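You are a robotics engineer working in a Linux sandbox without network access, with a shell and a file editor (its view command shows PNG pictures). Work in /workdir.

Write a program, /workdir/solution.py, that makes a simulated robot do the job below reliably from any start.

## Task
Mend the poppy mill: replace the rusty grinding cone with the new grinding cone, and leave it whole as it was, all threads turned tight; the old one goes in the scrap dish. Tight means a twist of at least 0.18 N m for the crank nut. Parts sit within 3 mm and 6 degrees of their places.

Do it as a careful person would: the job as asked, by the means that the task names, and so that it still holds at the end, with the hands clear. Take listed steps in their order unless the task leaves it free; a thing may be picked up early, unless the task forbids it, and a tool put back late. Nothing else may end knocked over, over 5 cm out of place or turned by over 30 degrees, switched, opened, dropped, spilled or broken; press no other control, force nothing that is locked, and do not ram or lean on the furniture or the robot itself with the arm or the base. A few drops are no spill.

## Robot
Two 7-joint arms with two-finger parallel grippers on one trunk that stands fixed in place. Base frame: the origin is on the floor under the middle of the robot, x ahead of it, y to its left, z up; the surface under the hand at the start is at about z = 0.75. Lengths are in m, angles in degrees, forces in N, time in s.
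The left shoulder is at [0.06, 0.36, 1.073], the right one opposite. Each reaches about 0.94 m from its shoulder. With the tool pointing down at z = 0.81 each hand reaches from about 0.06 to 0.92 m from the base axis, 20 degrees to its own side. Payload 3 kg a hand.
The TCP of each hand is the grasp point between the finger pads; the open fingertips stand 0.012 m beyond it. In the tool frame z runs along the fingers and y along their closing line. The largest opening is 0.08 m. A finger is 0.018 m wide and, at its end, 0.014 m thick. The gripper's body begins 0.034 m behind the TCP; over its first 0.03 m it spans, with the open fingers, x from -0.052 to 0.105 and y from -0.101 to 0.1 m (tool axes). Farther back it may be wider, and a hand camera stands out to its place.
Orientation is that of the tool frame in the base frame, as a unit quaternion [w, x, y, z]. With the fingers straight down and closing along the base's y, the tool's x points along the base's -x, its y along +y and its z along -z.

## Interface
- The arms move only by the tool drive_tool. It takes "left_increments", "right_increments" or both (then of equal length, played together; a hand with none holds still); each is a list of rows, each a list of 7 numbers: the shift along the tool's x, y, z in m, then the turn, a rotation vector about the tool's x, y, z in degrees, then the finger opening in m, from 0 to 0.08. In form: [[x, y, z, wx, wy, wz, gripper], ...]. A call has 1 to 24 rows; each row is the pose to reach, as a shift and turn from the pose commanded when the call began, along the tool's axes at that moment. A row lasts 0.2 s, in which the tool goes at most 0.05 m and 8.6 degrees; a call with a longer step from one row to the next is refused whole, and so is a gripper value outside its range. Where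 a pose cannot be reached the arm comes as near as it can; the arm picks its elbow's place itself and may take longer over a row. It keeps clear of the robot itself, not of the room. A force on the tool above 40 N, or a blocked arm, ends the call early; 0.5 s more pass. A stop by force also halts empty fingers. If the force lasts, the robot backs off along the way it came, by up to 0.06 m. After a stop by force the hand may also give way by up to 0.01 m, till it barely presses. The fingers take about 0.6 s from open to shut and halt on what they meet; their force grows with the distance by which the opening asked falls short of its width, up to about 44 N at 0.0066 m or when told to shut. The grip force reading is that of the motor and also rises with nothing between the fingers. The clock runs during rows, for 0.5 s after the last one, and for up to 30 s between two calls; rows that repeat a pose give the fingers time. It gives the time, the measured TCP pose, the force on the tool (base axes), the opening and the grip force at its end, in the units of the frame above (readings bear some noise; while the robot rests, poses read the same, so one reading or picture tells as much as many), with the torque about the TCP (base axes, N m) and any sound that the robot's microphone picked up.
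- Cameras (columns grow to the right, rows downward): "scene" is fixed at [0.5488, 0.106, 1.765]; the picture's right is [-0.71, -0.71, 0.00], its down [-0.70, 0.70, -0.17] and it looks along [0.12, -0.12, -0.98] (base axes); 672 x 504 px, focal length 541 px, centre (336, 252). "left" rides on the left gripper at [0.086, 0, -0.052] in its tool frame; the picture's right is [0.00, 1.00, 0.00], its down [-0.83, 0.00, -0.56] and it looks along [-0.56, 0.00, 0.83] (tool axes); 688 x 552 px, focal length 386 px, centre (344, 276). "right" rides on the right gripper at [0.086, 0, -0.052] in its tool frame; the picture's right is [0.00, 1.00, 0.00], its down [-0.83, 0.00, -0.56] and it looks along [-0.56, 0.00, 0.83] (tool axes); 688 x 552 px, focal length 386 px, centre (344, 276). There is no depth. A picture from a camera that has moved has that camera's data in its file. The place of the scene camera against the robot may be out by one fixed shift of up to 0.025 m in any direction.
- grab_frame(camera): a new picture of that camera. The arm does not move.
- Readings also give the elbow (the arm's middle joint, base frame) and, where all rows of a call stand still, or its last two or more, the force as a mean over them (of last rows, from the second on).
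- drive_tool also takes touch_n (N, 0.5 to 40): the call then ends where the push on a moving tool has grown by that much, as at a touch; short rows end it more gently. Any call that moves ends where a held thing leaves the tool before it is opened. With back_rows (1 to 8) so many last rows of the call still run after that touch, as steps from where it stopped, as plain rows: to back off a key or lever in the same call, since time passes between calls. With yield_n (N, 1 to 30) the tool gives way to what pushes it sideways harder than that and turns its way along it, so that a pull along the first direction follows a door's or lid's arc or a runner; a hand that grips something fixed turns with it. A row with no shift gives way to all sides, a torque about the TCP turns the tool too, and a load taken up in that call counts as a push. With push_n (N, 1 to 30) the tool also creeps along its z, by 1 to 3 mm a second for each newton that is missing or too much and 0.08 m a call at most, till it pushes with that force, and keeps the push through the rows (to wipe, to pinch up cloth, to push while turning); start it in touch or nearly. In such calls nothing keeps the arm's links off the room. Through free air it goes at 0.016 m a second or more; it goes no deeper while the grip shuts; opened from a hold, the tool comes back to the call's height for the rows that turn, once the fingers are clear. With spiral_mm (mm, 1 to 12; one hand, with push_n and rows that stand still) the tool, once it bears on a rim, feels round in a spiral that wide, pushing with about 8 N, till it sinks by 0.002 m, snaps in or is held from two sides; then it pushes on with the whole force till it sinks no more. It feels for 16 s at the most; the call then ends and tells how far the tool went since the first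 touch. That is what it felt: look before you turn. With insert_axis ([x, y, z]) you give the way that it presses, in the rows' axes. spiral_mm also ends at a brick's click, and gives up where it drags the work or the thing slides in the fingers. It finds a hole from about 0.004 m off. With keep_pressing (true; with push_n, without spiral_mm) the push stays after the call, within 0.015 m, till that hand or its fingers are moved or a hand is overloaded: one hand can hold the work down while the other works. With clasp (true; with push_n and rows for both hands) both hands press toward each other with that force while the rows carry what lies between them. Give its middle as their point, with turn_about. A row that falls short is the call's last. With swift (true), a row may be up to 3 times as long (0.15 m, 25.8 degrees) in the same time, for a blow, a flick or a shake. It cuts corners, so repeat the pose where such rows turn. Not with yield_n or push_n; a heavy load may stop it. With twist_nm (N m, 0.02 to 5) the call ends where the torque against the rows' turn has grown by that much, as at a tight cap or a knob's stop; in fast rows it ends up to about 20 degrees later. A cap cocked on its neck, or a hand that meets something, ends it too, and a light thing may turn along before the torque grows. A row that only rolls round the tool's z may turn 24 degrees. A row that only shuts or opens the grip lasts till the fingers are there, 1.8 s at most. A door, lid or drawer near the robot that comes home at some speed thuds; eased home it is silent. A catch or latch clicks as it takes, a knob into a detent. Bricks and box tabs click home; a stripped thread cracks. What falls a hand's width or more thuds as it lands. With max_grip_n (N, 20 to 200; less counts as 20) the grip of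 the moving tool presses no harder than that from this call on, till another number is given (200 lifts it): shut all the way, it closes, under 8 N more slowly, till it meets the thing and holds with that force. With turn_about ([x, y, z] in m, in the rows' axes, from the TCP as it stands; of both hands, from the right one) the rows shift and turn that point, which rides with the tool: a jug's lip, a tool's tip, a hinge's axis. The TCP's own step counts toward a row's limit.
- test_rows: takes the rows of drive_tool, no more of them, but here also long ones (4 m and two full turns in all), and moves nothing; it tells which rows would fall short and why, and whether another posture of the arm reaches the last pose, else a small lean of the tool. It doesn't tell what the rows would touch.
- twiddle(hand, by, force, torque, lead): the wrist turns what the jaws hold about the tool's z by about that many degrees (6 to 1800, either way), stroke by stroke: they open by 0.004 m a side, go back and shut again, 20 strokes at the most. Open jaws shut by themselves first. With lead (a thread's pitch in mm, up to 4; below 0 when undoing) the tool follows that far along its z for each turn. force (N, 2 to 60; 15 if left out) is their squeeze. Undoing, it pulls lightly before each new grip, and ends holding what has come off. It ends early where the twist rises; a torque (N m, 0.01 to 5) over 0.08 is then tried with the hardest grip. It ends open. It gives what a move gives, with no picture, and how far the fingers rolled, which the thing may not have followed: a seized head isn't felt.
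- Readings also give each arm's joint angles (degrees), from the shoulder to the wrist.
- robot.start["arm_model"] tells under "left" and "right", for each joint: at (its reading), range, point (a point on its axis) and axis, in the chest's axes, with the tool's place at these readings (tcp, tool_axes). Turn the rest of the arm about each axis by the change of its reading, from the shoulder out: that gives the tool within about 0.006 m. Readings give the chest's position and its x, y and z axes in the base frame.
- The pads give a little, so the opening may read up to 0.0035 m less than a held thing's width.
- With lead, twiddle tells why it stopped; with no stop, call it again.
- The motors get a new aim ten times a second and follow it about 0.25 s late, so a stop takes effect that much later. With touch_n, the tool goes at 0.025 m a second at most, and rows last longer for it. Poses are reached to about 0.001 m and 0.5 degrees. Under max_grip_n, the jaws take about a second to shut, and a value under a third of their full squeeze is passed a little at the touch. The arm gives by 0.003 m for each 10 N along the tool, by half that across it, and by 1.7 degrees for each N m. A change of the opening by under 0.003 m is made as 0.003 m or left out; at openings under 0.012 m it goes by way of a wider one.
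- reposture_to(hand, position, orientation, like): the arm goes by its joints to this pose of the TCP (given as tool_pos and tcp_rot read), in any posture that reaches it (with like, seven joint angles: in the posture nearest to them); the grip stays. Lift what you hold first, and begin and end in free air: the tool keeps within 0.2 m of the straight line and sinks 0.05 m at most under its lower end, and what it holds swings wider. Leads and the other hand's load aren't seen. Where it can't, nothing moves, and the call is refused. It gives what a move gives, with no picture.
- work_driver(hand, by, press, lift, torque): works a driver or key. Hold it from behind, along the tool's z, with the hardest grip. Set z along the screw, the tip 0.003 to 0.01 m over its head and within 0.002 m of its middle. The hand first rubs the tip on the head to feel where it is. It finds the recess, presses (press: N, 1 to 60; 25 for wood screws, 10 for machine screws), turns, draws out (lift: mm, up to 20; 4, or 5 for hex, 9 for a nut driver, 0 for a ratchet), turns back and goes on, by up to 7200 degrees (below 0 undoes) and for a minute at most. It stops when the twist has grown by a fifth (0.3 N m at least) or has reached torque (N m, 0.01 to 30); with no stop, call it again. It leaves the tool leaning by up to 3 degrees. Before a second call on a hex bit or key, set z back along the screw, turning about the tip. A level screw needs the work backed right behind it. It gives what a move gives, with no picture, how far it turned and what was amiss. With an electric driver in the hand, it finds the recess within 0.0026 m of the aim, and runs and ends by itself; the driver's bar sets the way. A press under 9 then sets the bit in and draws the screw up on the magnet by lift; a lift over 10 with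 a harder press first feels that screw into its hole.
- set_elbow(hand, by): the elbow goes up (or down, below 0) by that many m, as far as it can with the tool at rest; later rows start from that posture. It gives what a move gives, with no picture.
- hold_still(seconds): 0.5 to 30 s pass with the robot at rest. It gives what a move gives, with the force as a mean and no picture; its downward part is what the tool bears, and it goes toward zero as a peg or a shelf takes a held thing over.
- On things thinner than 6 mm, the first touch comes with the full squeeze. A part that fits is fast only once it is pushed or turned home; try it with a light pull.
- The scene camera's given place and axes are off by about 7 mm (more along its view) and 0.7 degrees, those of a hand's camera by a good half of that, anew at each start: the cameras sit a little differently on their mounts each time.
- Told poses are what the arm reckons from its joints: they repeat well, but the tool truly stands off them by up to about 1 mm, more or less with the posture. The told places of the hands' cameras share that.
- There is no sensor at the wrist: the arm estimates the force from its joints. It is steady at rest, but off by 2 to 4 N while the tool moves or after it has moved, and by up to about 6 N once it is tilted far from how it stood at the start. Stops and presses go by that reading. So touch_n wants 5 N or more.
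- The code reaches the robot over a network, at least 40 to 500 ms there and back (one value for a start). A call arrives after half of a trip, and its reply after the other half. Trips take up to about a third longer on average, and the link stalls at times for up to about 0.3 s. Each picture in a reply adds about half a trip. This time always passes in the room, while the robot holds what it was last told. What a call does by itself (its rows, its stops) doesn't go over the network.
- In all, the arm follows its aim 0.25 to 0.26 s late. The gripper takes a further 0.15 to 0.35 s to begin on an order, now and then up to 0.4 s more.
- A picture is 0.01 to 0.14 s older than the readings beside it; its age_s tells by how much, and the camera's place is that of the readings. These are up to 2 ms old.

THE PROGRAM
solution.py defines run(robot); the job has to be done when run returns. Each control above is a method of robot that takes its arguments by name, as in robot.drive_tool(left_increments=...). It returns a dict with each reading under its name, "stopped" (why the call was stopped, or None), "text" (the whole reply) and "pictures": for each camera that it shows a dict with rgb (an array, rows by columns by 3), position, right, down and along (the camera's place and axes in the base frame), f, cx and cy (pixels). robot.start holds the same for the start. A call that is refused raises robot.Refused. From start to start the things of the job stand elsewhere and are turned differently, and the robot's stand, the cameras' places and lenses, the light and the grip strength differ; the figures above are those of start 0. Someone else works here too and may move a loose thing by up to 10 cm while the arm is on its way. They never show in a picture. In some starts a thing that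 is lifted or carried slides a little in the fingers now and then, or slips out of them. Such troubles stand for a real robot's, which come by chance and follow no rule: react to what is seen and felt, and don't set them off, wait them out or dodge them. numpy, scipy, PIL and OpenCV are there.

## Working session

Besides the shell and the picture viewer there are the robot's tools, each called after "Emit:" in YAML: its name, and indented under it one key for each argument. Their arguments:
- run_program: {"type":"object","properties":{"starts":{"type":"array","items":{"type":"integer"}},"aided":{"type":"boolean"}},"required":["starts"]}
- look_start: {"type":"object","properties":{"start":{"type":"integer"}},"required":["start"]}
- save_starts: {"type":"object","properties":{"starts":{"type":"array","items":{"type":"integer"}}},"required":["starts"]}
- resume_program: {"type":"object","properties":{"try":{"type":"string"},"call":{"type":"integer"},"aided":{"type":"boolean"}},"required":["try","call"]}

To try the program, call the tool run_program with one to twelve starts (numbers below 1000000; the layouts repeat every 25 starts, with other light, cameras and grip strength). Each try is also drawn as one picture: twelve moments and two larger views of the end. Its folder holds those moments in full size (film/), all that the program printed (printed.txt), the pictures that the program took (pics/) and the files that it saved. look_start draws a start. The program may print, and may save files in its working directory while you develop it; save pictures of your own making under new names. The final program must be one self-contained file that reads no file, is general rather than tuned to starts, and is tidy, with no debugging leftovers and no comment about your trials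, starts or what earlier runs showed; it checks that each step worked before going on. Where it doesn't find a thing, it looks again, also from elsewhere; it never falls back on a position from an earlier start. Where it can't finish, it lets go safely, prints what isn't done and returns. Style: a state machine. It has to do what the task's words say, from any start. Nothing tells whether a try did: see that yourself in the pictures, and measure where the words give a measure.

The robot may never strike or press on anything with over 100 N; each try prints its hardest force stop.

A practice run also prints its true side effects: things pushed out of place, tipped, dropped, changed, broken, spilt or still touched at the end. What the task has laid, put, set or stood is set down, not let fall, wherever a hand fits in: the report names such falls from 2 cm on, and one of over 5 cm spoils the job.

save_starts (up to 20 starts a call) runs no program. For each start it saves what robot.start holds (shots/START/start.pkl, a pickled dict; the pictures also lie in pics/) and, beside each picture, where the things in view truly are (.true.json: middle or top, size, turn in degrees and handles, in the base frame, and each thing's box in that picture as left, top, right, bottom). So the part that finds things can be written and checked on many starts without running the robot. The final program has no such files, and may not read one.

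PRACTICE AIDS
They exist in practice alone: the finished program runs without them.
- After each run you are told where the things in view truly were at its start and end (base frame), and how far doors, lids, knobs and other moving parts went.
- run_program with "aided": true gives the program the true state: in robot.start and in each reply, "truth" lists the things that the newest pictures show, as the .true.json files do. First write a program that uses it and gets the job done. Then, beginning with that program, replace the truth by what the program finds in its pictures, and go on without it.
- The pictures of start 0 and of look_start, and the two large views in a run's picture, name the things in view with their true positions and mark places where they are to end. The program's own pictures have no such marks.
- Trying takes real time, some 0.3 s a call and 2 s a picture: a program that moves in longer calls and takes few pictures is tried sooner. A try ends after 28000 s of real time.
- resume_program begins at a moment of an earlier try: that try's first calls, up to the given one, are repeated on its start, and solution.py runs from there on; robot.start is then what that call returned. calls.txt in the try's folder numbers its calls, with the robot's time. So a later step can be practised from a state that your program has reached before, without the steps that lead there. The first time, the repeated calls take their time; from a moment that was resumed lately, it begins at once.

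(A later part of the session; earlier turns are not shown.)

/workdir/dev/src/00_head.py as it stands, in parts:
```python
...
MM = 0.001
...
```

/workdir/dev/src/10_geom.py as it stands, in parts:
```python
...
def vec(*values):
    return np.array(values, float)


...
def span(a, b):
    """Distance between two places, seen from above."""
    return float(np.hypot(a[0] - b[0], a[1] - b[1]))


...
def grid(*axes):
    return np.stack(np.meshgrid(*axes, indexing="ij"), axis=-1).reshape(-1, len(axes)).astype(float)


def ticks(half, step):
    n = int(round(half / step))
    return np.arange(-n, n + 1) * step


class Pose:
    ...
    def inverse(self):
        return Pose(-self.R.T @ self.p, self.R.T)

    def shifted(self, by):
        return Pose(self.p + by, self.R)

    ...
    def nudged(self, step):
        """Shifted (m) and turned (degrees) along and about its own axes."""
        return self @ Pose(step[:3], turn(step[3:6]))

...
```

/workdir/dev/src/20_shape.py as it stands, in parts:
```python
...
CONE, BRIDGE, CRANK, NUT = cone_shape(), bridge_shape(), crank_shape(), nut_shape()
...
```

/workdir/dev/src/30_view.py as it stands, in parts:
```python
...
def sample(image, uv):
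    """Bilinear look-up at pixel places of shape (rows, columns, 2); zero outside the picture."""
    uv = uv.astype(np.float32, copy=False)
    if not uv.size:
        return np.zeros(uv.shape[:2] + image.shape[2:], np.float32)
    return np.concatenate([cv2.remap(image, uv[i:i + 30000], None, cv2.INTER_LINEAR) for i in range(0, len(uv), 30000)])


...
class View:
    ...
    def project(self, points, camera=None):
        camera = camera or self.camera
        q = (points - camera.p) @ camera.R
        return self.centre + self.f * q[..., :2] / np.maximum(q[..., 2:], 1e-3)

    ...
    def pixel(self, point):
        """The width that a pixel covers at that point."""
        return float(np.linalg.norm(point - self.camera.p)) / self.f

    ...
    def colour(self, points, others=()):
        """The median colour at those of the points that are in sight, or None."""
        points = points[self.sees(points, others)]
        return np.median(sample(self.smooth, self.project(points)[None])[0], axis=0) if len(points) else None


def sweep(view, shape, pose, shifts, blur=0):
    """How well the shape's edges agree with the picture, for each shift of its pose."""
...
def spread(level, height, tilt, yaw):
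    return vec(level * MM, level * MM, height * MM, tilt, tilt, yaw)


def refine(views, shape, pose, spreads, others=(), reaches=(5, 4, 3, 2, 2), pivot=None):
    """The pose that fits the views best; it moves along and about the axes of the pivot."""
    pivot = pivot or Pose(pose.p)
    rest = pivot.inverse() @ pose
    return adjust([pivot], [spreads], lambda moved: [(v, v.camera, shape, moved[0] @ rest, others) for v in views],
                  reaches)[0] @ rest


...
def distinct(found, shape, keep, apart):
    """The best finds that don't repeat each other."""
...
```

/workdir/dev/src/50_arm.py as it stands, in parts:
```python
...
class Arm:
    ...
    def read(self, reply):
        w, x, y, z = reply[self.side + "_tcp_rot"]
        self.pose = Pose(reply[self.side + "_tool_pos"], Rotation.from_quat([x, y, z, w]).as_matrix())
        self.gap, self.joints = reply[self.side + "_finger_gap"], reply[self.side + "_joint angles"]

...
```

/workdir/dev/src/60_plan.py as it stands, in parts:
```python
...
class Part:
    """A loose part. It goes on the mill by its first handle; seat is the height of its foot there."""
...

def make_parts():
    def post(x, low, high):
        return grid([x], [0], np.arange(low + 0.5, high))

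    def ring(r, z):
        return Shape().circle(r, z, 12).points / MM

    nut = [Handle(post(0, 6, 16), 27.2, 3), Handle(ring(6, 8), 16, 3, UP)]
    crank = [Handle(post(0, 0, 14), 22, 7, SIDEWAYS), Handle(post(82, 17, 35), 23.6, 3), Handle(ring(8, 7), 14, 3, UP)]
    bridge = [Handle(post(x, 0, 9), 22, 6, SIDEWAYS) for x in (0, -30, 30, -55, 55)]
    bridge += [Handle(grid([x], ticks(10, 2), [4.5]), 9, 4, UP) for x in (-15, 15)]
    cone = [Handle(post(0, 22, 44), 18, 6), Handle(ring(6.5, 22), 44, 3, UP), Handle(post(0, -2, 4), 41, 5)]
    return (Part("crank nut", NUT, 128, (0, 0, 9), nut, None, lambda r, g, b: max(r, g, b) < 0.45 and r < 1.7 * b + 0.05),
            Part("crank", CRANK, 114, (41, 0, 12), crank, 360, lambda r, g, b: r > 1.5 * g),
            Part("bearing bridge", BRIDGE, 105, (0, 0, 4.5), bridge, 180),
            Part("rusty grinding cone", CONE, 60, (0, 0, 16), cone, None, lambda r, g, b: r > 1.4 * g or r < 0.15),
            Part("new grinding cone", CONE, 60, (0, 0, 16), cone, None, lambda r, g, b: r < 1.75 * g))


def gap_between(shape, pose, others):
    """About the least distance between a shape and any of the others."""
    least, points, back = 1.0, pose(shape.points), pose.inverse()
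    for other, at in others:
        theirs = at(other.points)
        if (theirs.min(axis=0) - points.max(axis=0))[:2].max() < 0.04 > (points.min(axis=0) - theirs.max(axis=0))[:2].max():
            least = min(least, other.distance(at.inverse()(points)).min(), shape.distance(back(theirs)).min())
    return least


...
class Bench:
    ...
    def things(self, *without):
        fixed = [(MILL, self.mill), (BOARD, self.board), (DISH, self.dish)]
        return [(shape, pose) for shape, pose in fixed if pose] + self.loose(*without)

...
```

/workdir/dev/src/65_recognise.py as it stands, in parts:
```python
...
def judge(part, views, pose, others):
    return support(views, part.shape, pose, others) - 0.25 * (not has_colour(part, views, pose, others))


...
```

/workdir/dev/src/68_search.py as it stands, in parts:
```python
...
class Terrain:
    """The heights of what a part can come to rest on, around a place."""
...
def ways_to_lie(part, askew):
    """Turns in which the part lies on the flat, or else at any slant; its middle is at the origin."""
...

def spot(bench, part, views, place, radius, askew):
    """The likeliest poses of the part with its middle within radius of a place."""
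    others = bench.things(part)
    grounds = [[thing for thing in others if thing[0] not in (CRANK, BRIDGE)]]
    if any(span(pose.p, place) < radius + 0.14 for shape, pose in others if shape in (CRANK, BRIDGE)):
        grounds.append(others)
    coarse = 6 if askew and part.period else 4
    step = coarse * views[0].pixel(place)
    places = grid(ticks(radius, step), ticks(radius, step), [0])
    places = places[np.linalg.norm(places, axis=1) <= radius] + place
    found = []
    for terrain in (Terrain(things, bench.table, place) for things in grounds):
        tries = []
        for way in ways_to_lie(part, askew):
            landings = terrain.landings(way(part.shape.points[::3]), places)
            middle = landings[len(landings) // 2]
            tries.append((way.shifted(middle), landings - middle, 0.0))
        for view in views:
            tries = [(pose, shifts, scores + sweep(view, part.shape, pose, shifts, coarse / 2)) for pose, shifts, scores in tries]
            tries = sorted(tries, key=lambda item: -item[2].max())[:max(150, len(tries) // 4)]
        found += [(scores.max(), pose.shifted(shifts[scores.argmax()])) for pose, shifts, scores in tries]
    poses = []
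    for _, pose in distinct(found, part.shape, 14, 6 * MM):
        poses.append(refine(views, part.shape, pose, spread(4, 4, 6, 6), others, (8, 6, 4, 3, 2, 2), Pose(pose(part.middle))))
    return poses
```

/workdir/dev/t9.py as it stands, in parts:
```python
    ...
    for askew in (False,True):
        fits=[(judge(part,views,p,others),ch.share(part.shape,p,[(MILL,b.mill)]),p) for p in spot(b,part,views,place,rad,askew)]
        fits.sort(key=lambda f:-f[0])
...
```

View /workdir/dev/m1.png

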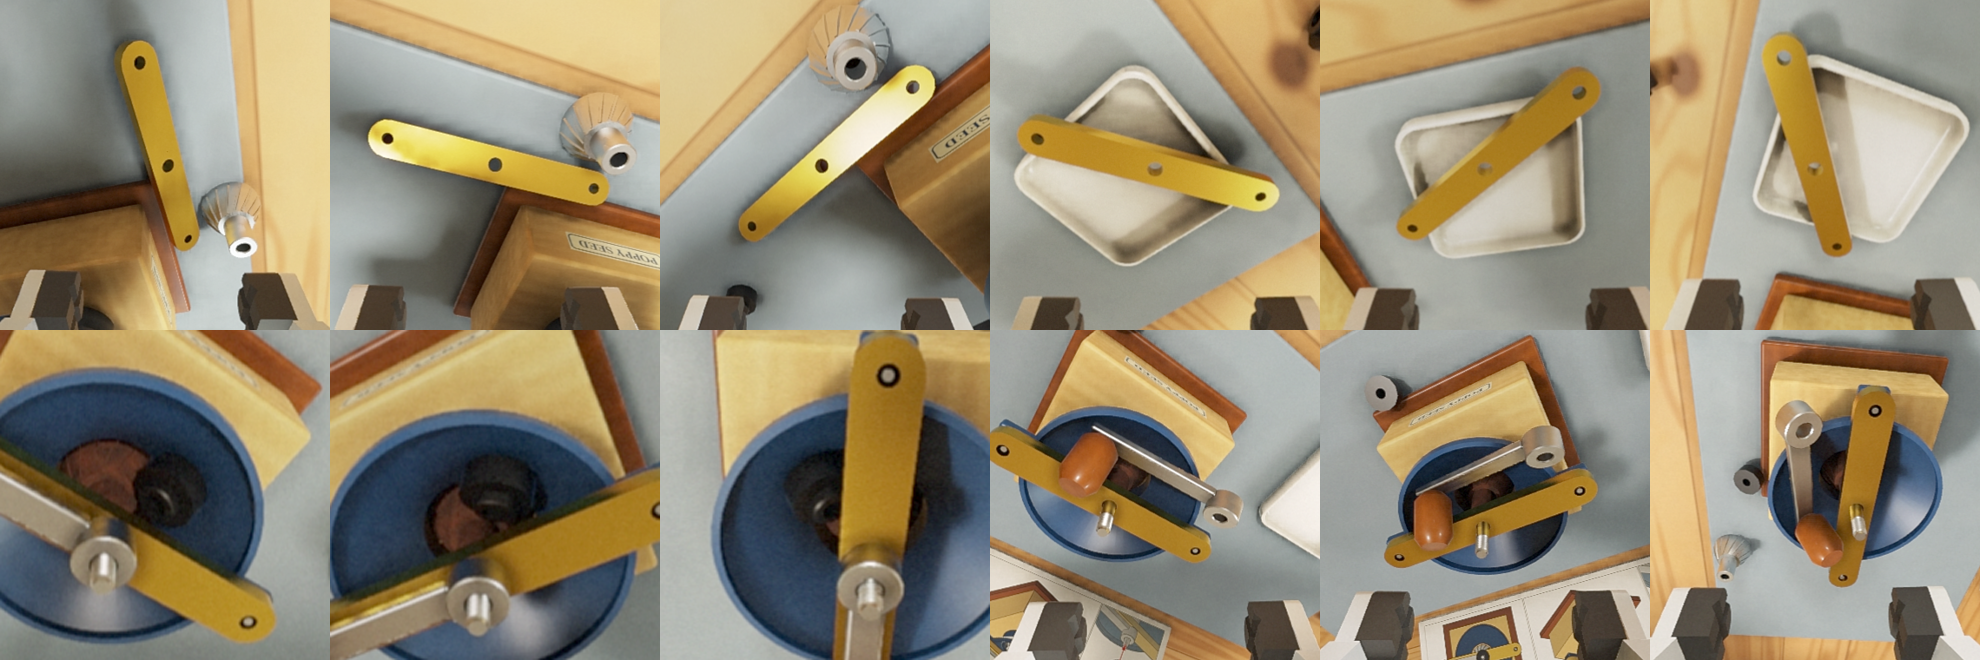

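```bash
cd /workdir/dev/src; python - <<'EOF'
p='60_plan.py'; s=open(p).read()
old=s[s.index('    return (Part("crank nut"'):s.index('def gap_between')]
new='''    return (Part("crank nut", NUT, 128, (0, 0, 9), nut, None, is_black),
            Part("crank", CRANK, 114, (41, 0, 12), crank, 360, is_red),
            Part("bearing bridge", BRIDGE, 105, (0, 0, 4.5), bridge, 180),
            Part("rusty grinding cone", CONE, 60, (0, 0, 16), cone, None, is_red),
            Part("new grinding cone", CONE, 60, (0, 0, 16), cone, None, is_not_red))


'''
s=s.replace(old,new)
s=s.replace('''def make_parts():''','''def is_black(red, green, blue):
    return (green < 0.42) & (red < 1.6 * blue + 0.03) & (blue < 1.35 * red + 0.03)


def is_red(red, green, blue):
    return (red > 1.65 * green) & (red > 2 * blue)


def is_not_red(red, green, blue):
    return red < 1.75 * green


def make_parts():''')
open(p,'w').write(s)

p='68_search.py'; s=open(p).read()
s=s[:s.index('def spot(')]
s+='''def colour_map(view, part):
    """From 0 to 1 for each pixel: how much of its neighbourhood has the part's colour."""
    shown = part.colour(*(view.smooth.transpose(2, 0, 1) + 4) / view.white) if part.colour else view.free
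    return cv2.GaussianBlur(shown.astype(np.float32), (0, 0), 7)


def spot(bench, part, views, place, radius, askew):
    """The likeliest poses of the part with its middle within radius of a place: a list of (how well it fits, pose)."""
    others = bench.things(part)
    grounds = [[thing for thing in others if thing[0] not in (CRANK, BRIDGE)]]
    if any(span(pose.p, place) < radius + 0.14 for shape, pose in others if shape in (CRANK, BRIDGE)):
        grounds.append(others)
    coarse = 6 if askew and part.period else 4
    step = coarse * views[0].pixel(place)
    places = grid(ticks(radius, step), ticks(radius, step), [0])
    places = places[np.linalg.norm(places, axis=1) <= radius] + place
    maps, core, found = [colour_map(view, part) for view in views], part.core.mean(axis=0), []
    for terrain in (Terrain(things, bench.table, place) for things in grounds):
        tries = []
        for way in ways_to_lie(part, askew):
            landings = terrain.landings(way(part.shape.points[::3]), places)
            scores = 0.3 * sum(sample(shown, view.project(landings + way(core))[None])[0] for view, shown in zip(views, maps))
            likely = np.flatnonzero(scores > scores.max() - 0.15 * len(views))
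            middle = landings[likely[len(likely) // 2]]
            tries.append((way.shifted(middle), landings[likely] - middle, scores[likely]))
        for view in views:
            tries = [(pose, shifts, scores + sweep(view, part.shape, pose, shifts, coarse / 2)) for pose, shifts, scores in tries]
            tries = sorted(tries, key=lambda item: -item[2].max())[:max(150, len(tries) // 4)]
        found += [(scores.max(), pose.shifted(shifts[scores.argmax()])) for pose, shifts, scores in tries]
    fits = [settle(part, views, pose, others) for _, pose in distinct(found, part.shape, 14, 6 * MM)]
    return [polish(part, views, fit, others) for fit in distinct(fits, part.shape, 3, 6 * MM)]


def settle(part, views, pose, others):
    pose = refine(views, part.shape, pose, spread(4, 4, 6, 6), others, (8, 6, 4, 3, 2, 2), Pose(pose(part.middle)))
    return judge(part, views, pose, others), pose


def polish(part, views, fit, others):
    """The fit, or a better one that a nudge leads to."""
    sizes = vec(5 * MM, 5 * MM, 4 * MM, 18, *((7, 5) if part.period else (18, 0)))
    nudges = [sign * nudge for nudge in np.diag(sizes) for sign in (1, -1) if nudge.any()]
    centre = Pose(part.core.mean(axis=0))
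    for _ in range(4):
        best = max((settle(part, views, (fit[1] @ centre).nudged(nudge) @ centre.inverse(), others) for nudge in nudges),
                   key=lambda other: other[0])
        if best[0] < fit[0] + 0.015:
            break
        fit = best
    return fit
'''
open(p,'w').write(s)
EOF
cd ..; sed -i 's/fits=\[(judge(part,views,p,others),ch.share(part.shape,p,\[(MILL,b.mill)\]),p) for p in spot/fits=[(q,ch.share(part.shape,p,[(MILL,b.mill)]),p) for q,p in spot/' t9.py
export OMP_NUM_THREADS=1 OPENBLAS_NUM_THREADS=1; (python t9.py 0 > /tmp/a0.txt 2>&1 & python t9.py 1 > /tmp/a1.txt 2>&1; wait); cat /tmp/a0.txt /tmp/a1.txt | sort -k2,2 -k1,1n | cut -d'[' -f1
```

```text
2 bearing T 171 q0.98 s1.00 e1 t9 / wrong q0.62 s0.23 e38 t92 5s 
7 bearing T 0 q1.00 s1.00 e1 t0 4s 
13 bearing T 173 q0.99 s1.00 e1 t6 4s 
18 bearing T 148 q1.00 s1.00 e1 t33 5s 
21 bearing T 0 q0.99 s1.00 e1 t0 5s 
28 bearing T 0 q0.98 s1.00 e0 t1 6s 
35 bearing T 4 q0.98 s1.00 e1 t4 5s 
38 bearing T 3 q0.98 s1.00 e1 t3 / wrong q0.63 s0.98 e12 t8 6s 
0 crank n T 144 q0.72 s1.00 e5 t27 / wrong q0.72 s1.00 e5 t27 3s || q0.73 s1.00 e6 t35 / wrong q0.73 s1.00 e6 t35 9s 
1 crank T 90 q0.81 s1.00 e1 t91 11s 
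5 crank n T 90 q0.83 s1.00 e0 t87 / wrong q0.67 s0.93 e4 t41 2s 
6 crank T 90 q0.88 s1.00 e1 t88 5s 
10 crank T 90 q0.89 s1.00 e2 t92 6s 
11 crank n T 180 q0.84 s1.00 e1 t179 / wrong q0.77 s1.00 e5 t2 3s 
12 crank T 90 q0.81 s1.00 e0 t93 7s 
16 crank n T 180 q0.92 s0.98 e1 t179 / wrong q0.87 s1.00 e4 t15 2s 
17 crank T 90 q0.84 s1.00 e1 t92 7s 
19 crank n T 42 q0.98 s1.00 e2 t42 2s 
20 crank T 90 q0.85 s1.00 e1 t90 10s 
24 crank n T 42 q0.91 s1.00 e0 t42 / wrong q0.71 s1.00 e7 t9 2s 
25 crank T 90 q0.86 s1.00 e1 t90 / wrong q0.74 s1.00 e8 t90 11s 
26 crank n T 90 q0.82 s1.00 e0 t90 / wrong q0.57 s1.00 e6 t44 2s 
27 crank T 90 q0.82 s1.00 e2 t90 7s 
30 crank n T 17 q0.92 s1.00 e2 t15 2s 
31 crank T 29 q0.64 s1.00 e3 t95 / wrong q0.64 s1.00 e3 t95 12s || q0.81 s1.00 e2 t33 / wrong q0.65 s1.00 e15 t61 38s 
33 crank n T 0 q1.00 s1.00 e1 t0 2s 
34 crank T 90 q0.85 s1.00 e1 t89 7s 
36 crank n T 90 q0.79 s1.00 e1 t90 / wrong q0.64 s1.00 e6 t39 2s 
37 crank T 90 q0.77 s1.00 e1 t90 8s 
4 new gri T 107 q0.74 s0.96 e1 t107 / wrong q0.47 s0.51 e14 t107 3s 
9 new gri T 23 q0.68 s1.00 e8 t40 / wrong q0.68 s1.00 e8 t40 3s || q0.85 s1.00 e2 t27 7s 
15 new gri T 0 q0.90 s1.00 e1 t0 / wrong q0.51 s1.00 e82 t41 2s 
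23 new gri T 105 q0.87 s0.97 e1 t105 2s 
29 new gri T 0 q0.86 s1.00 e0 t0 / wrong q0.51 s0.66 e12 t110 2s 
32 new gri T 82 q0.81 s1.00 e1 t87 / wrong q0.67 s1.00 e69 t42 4s 
40 new gri T 107 q0.88 s0.95 e1 t107 3s 
3 rusty g T 0 q0.93 s1.00 e0 t0 / wrong q0.54 s0.91 e9 t110 2s 
8 rusty g T 90 q0.84 s1.00 e1 t90 2s 
14 rusty g T 0 q0.90 s1.00 e1 t0 / wrong q0.56 s0.88 e8 t52 2s 
22 rusty g T 19 q0.67 s1.00 e8 t39 / wrong q0.67 s1.00 e8 t39 2s || q0.91 s1.00 e1 t17 4s 
39 rusty g T 39 q0.63 s1.00 e3 t44 / wrong q0.58 s1.00 e9 t108 2s || q0.86 s1.00 e1 t41 / wrong q0.57 s1.00 e10 t104 6s 
```

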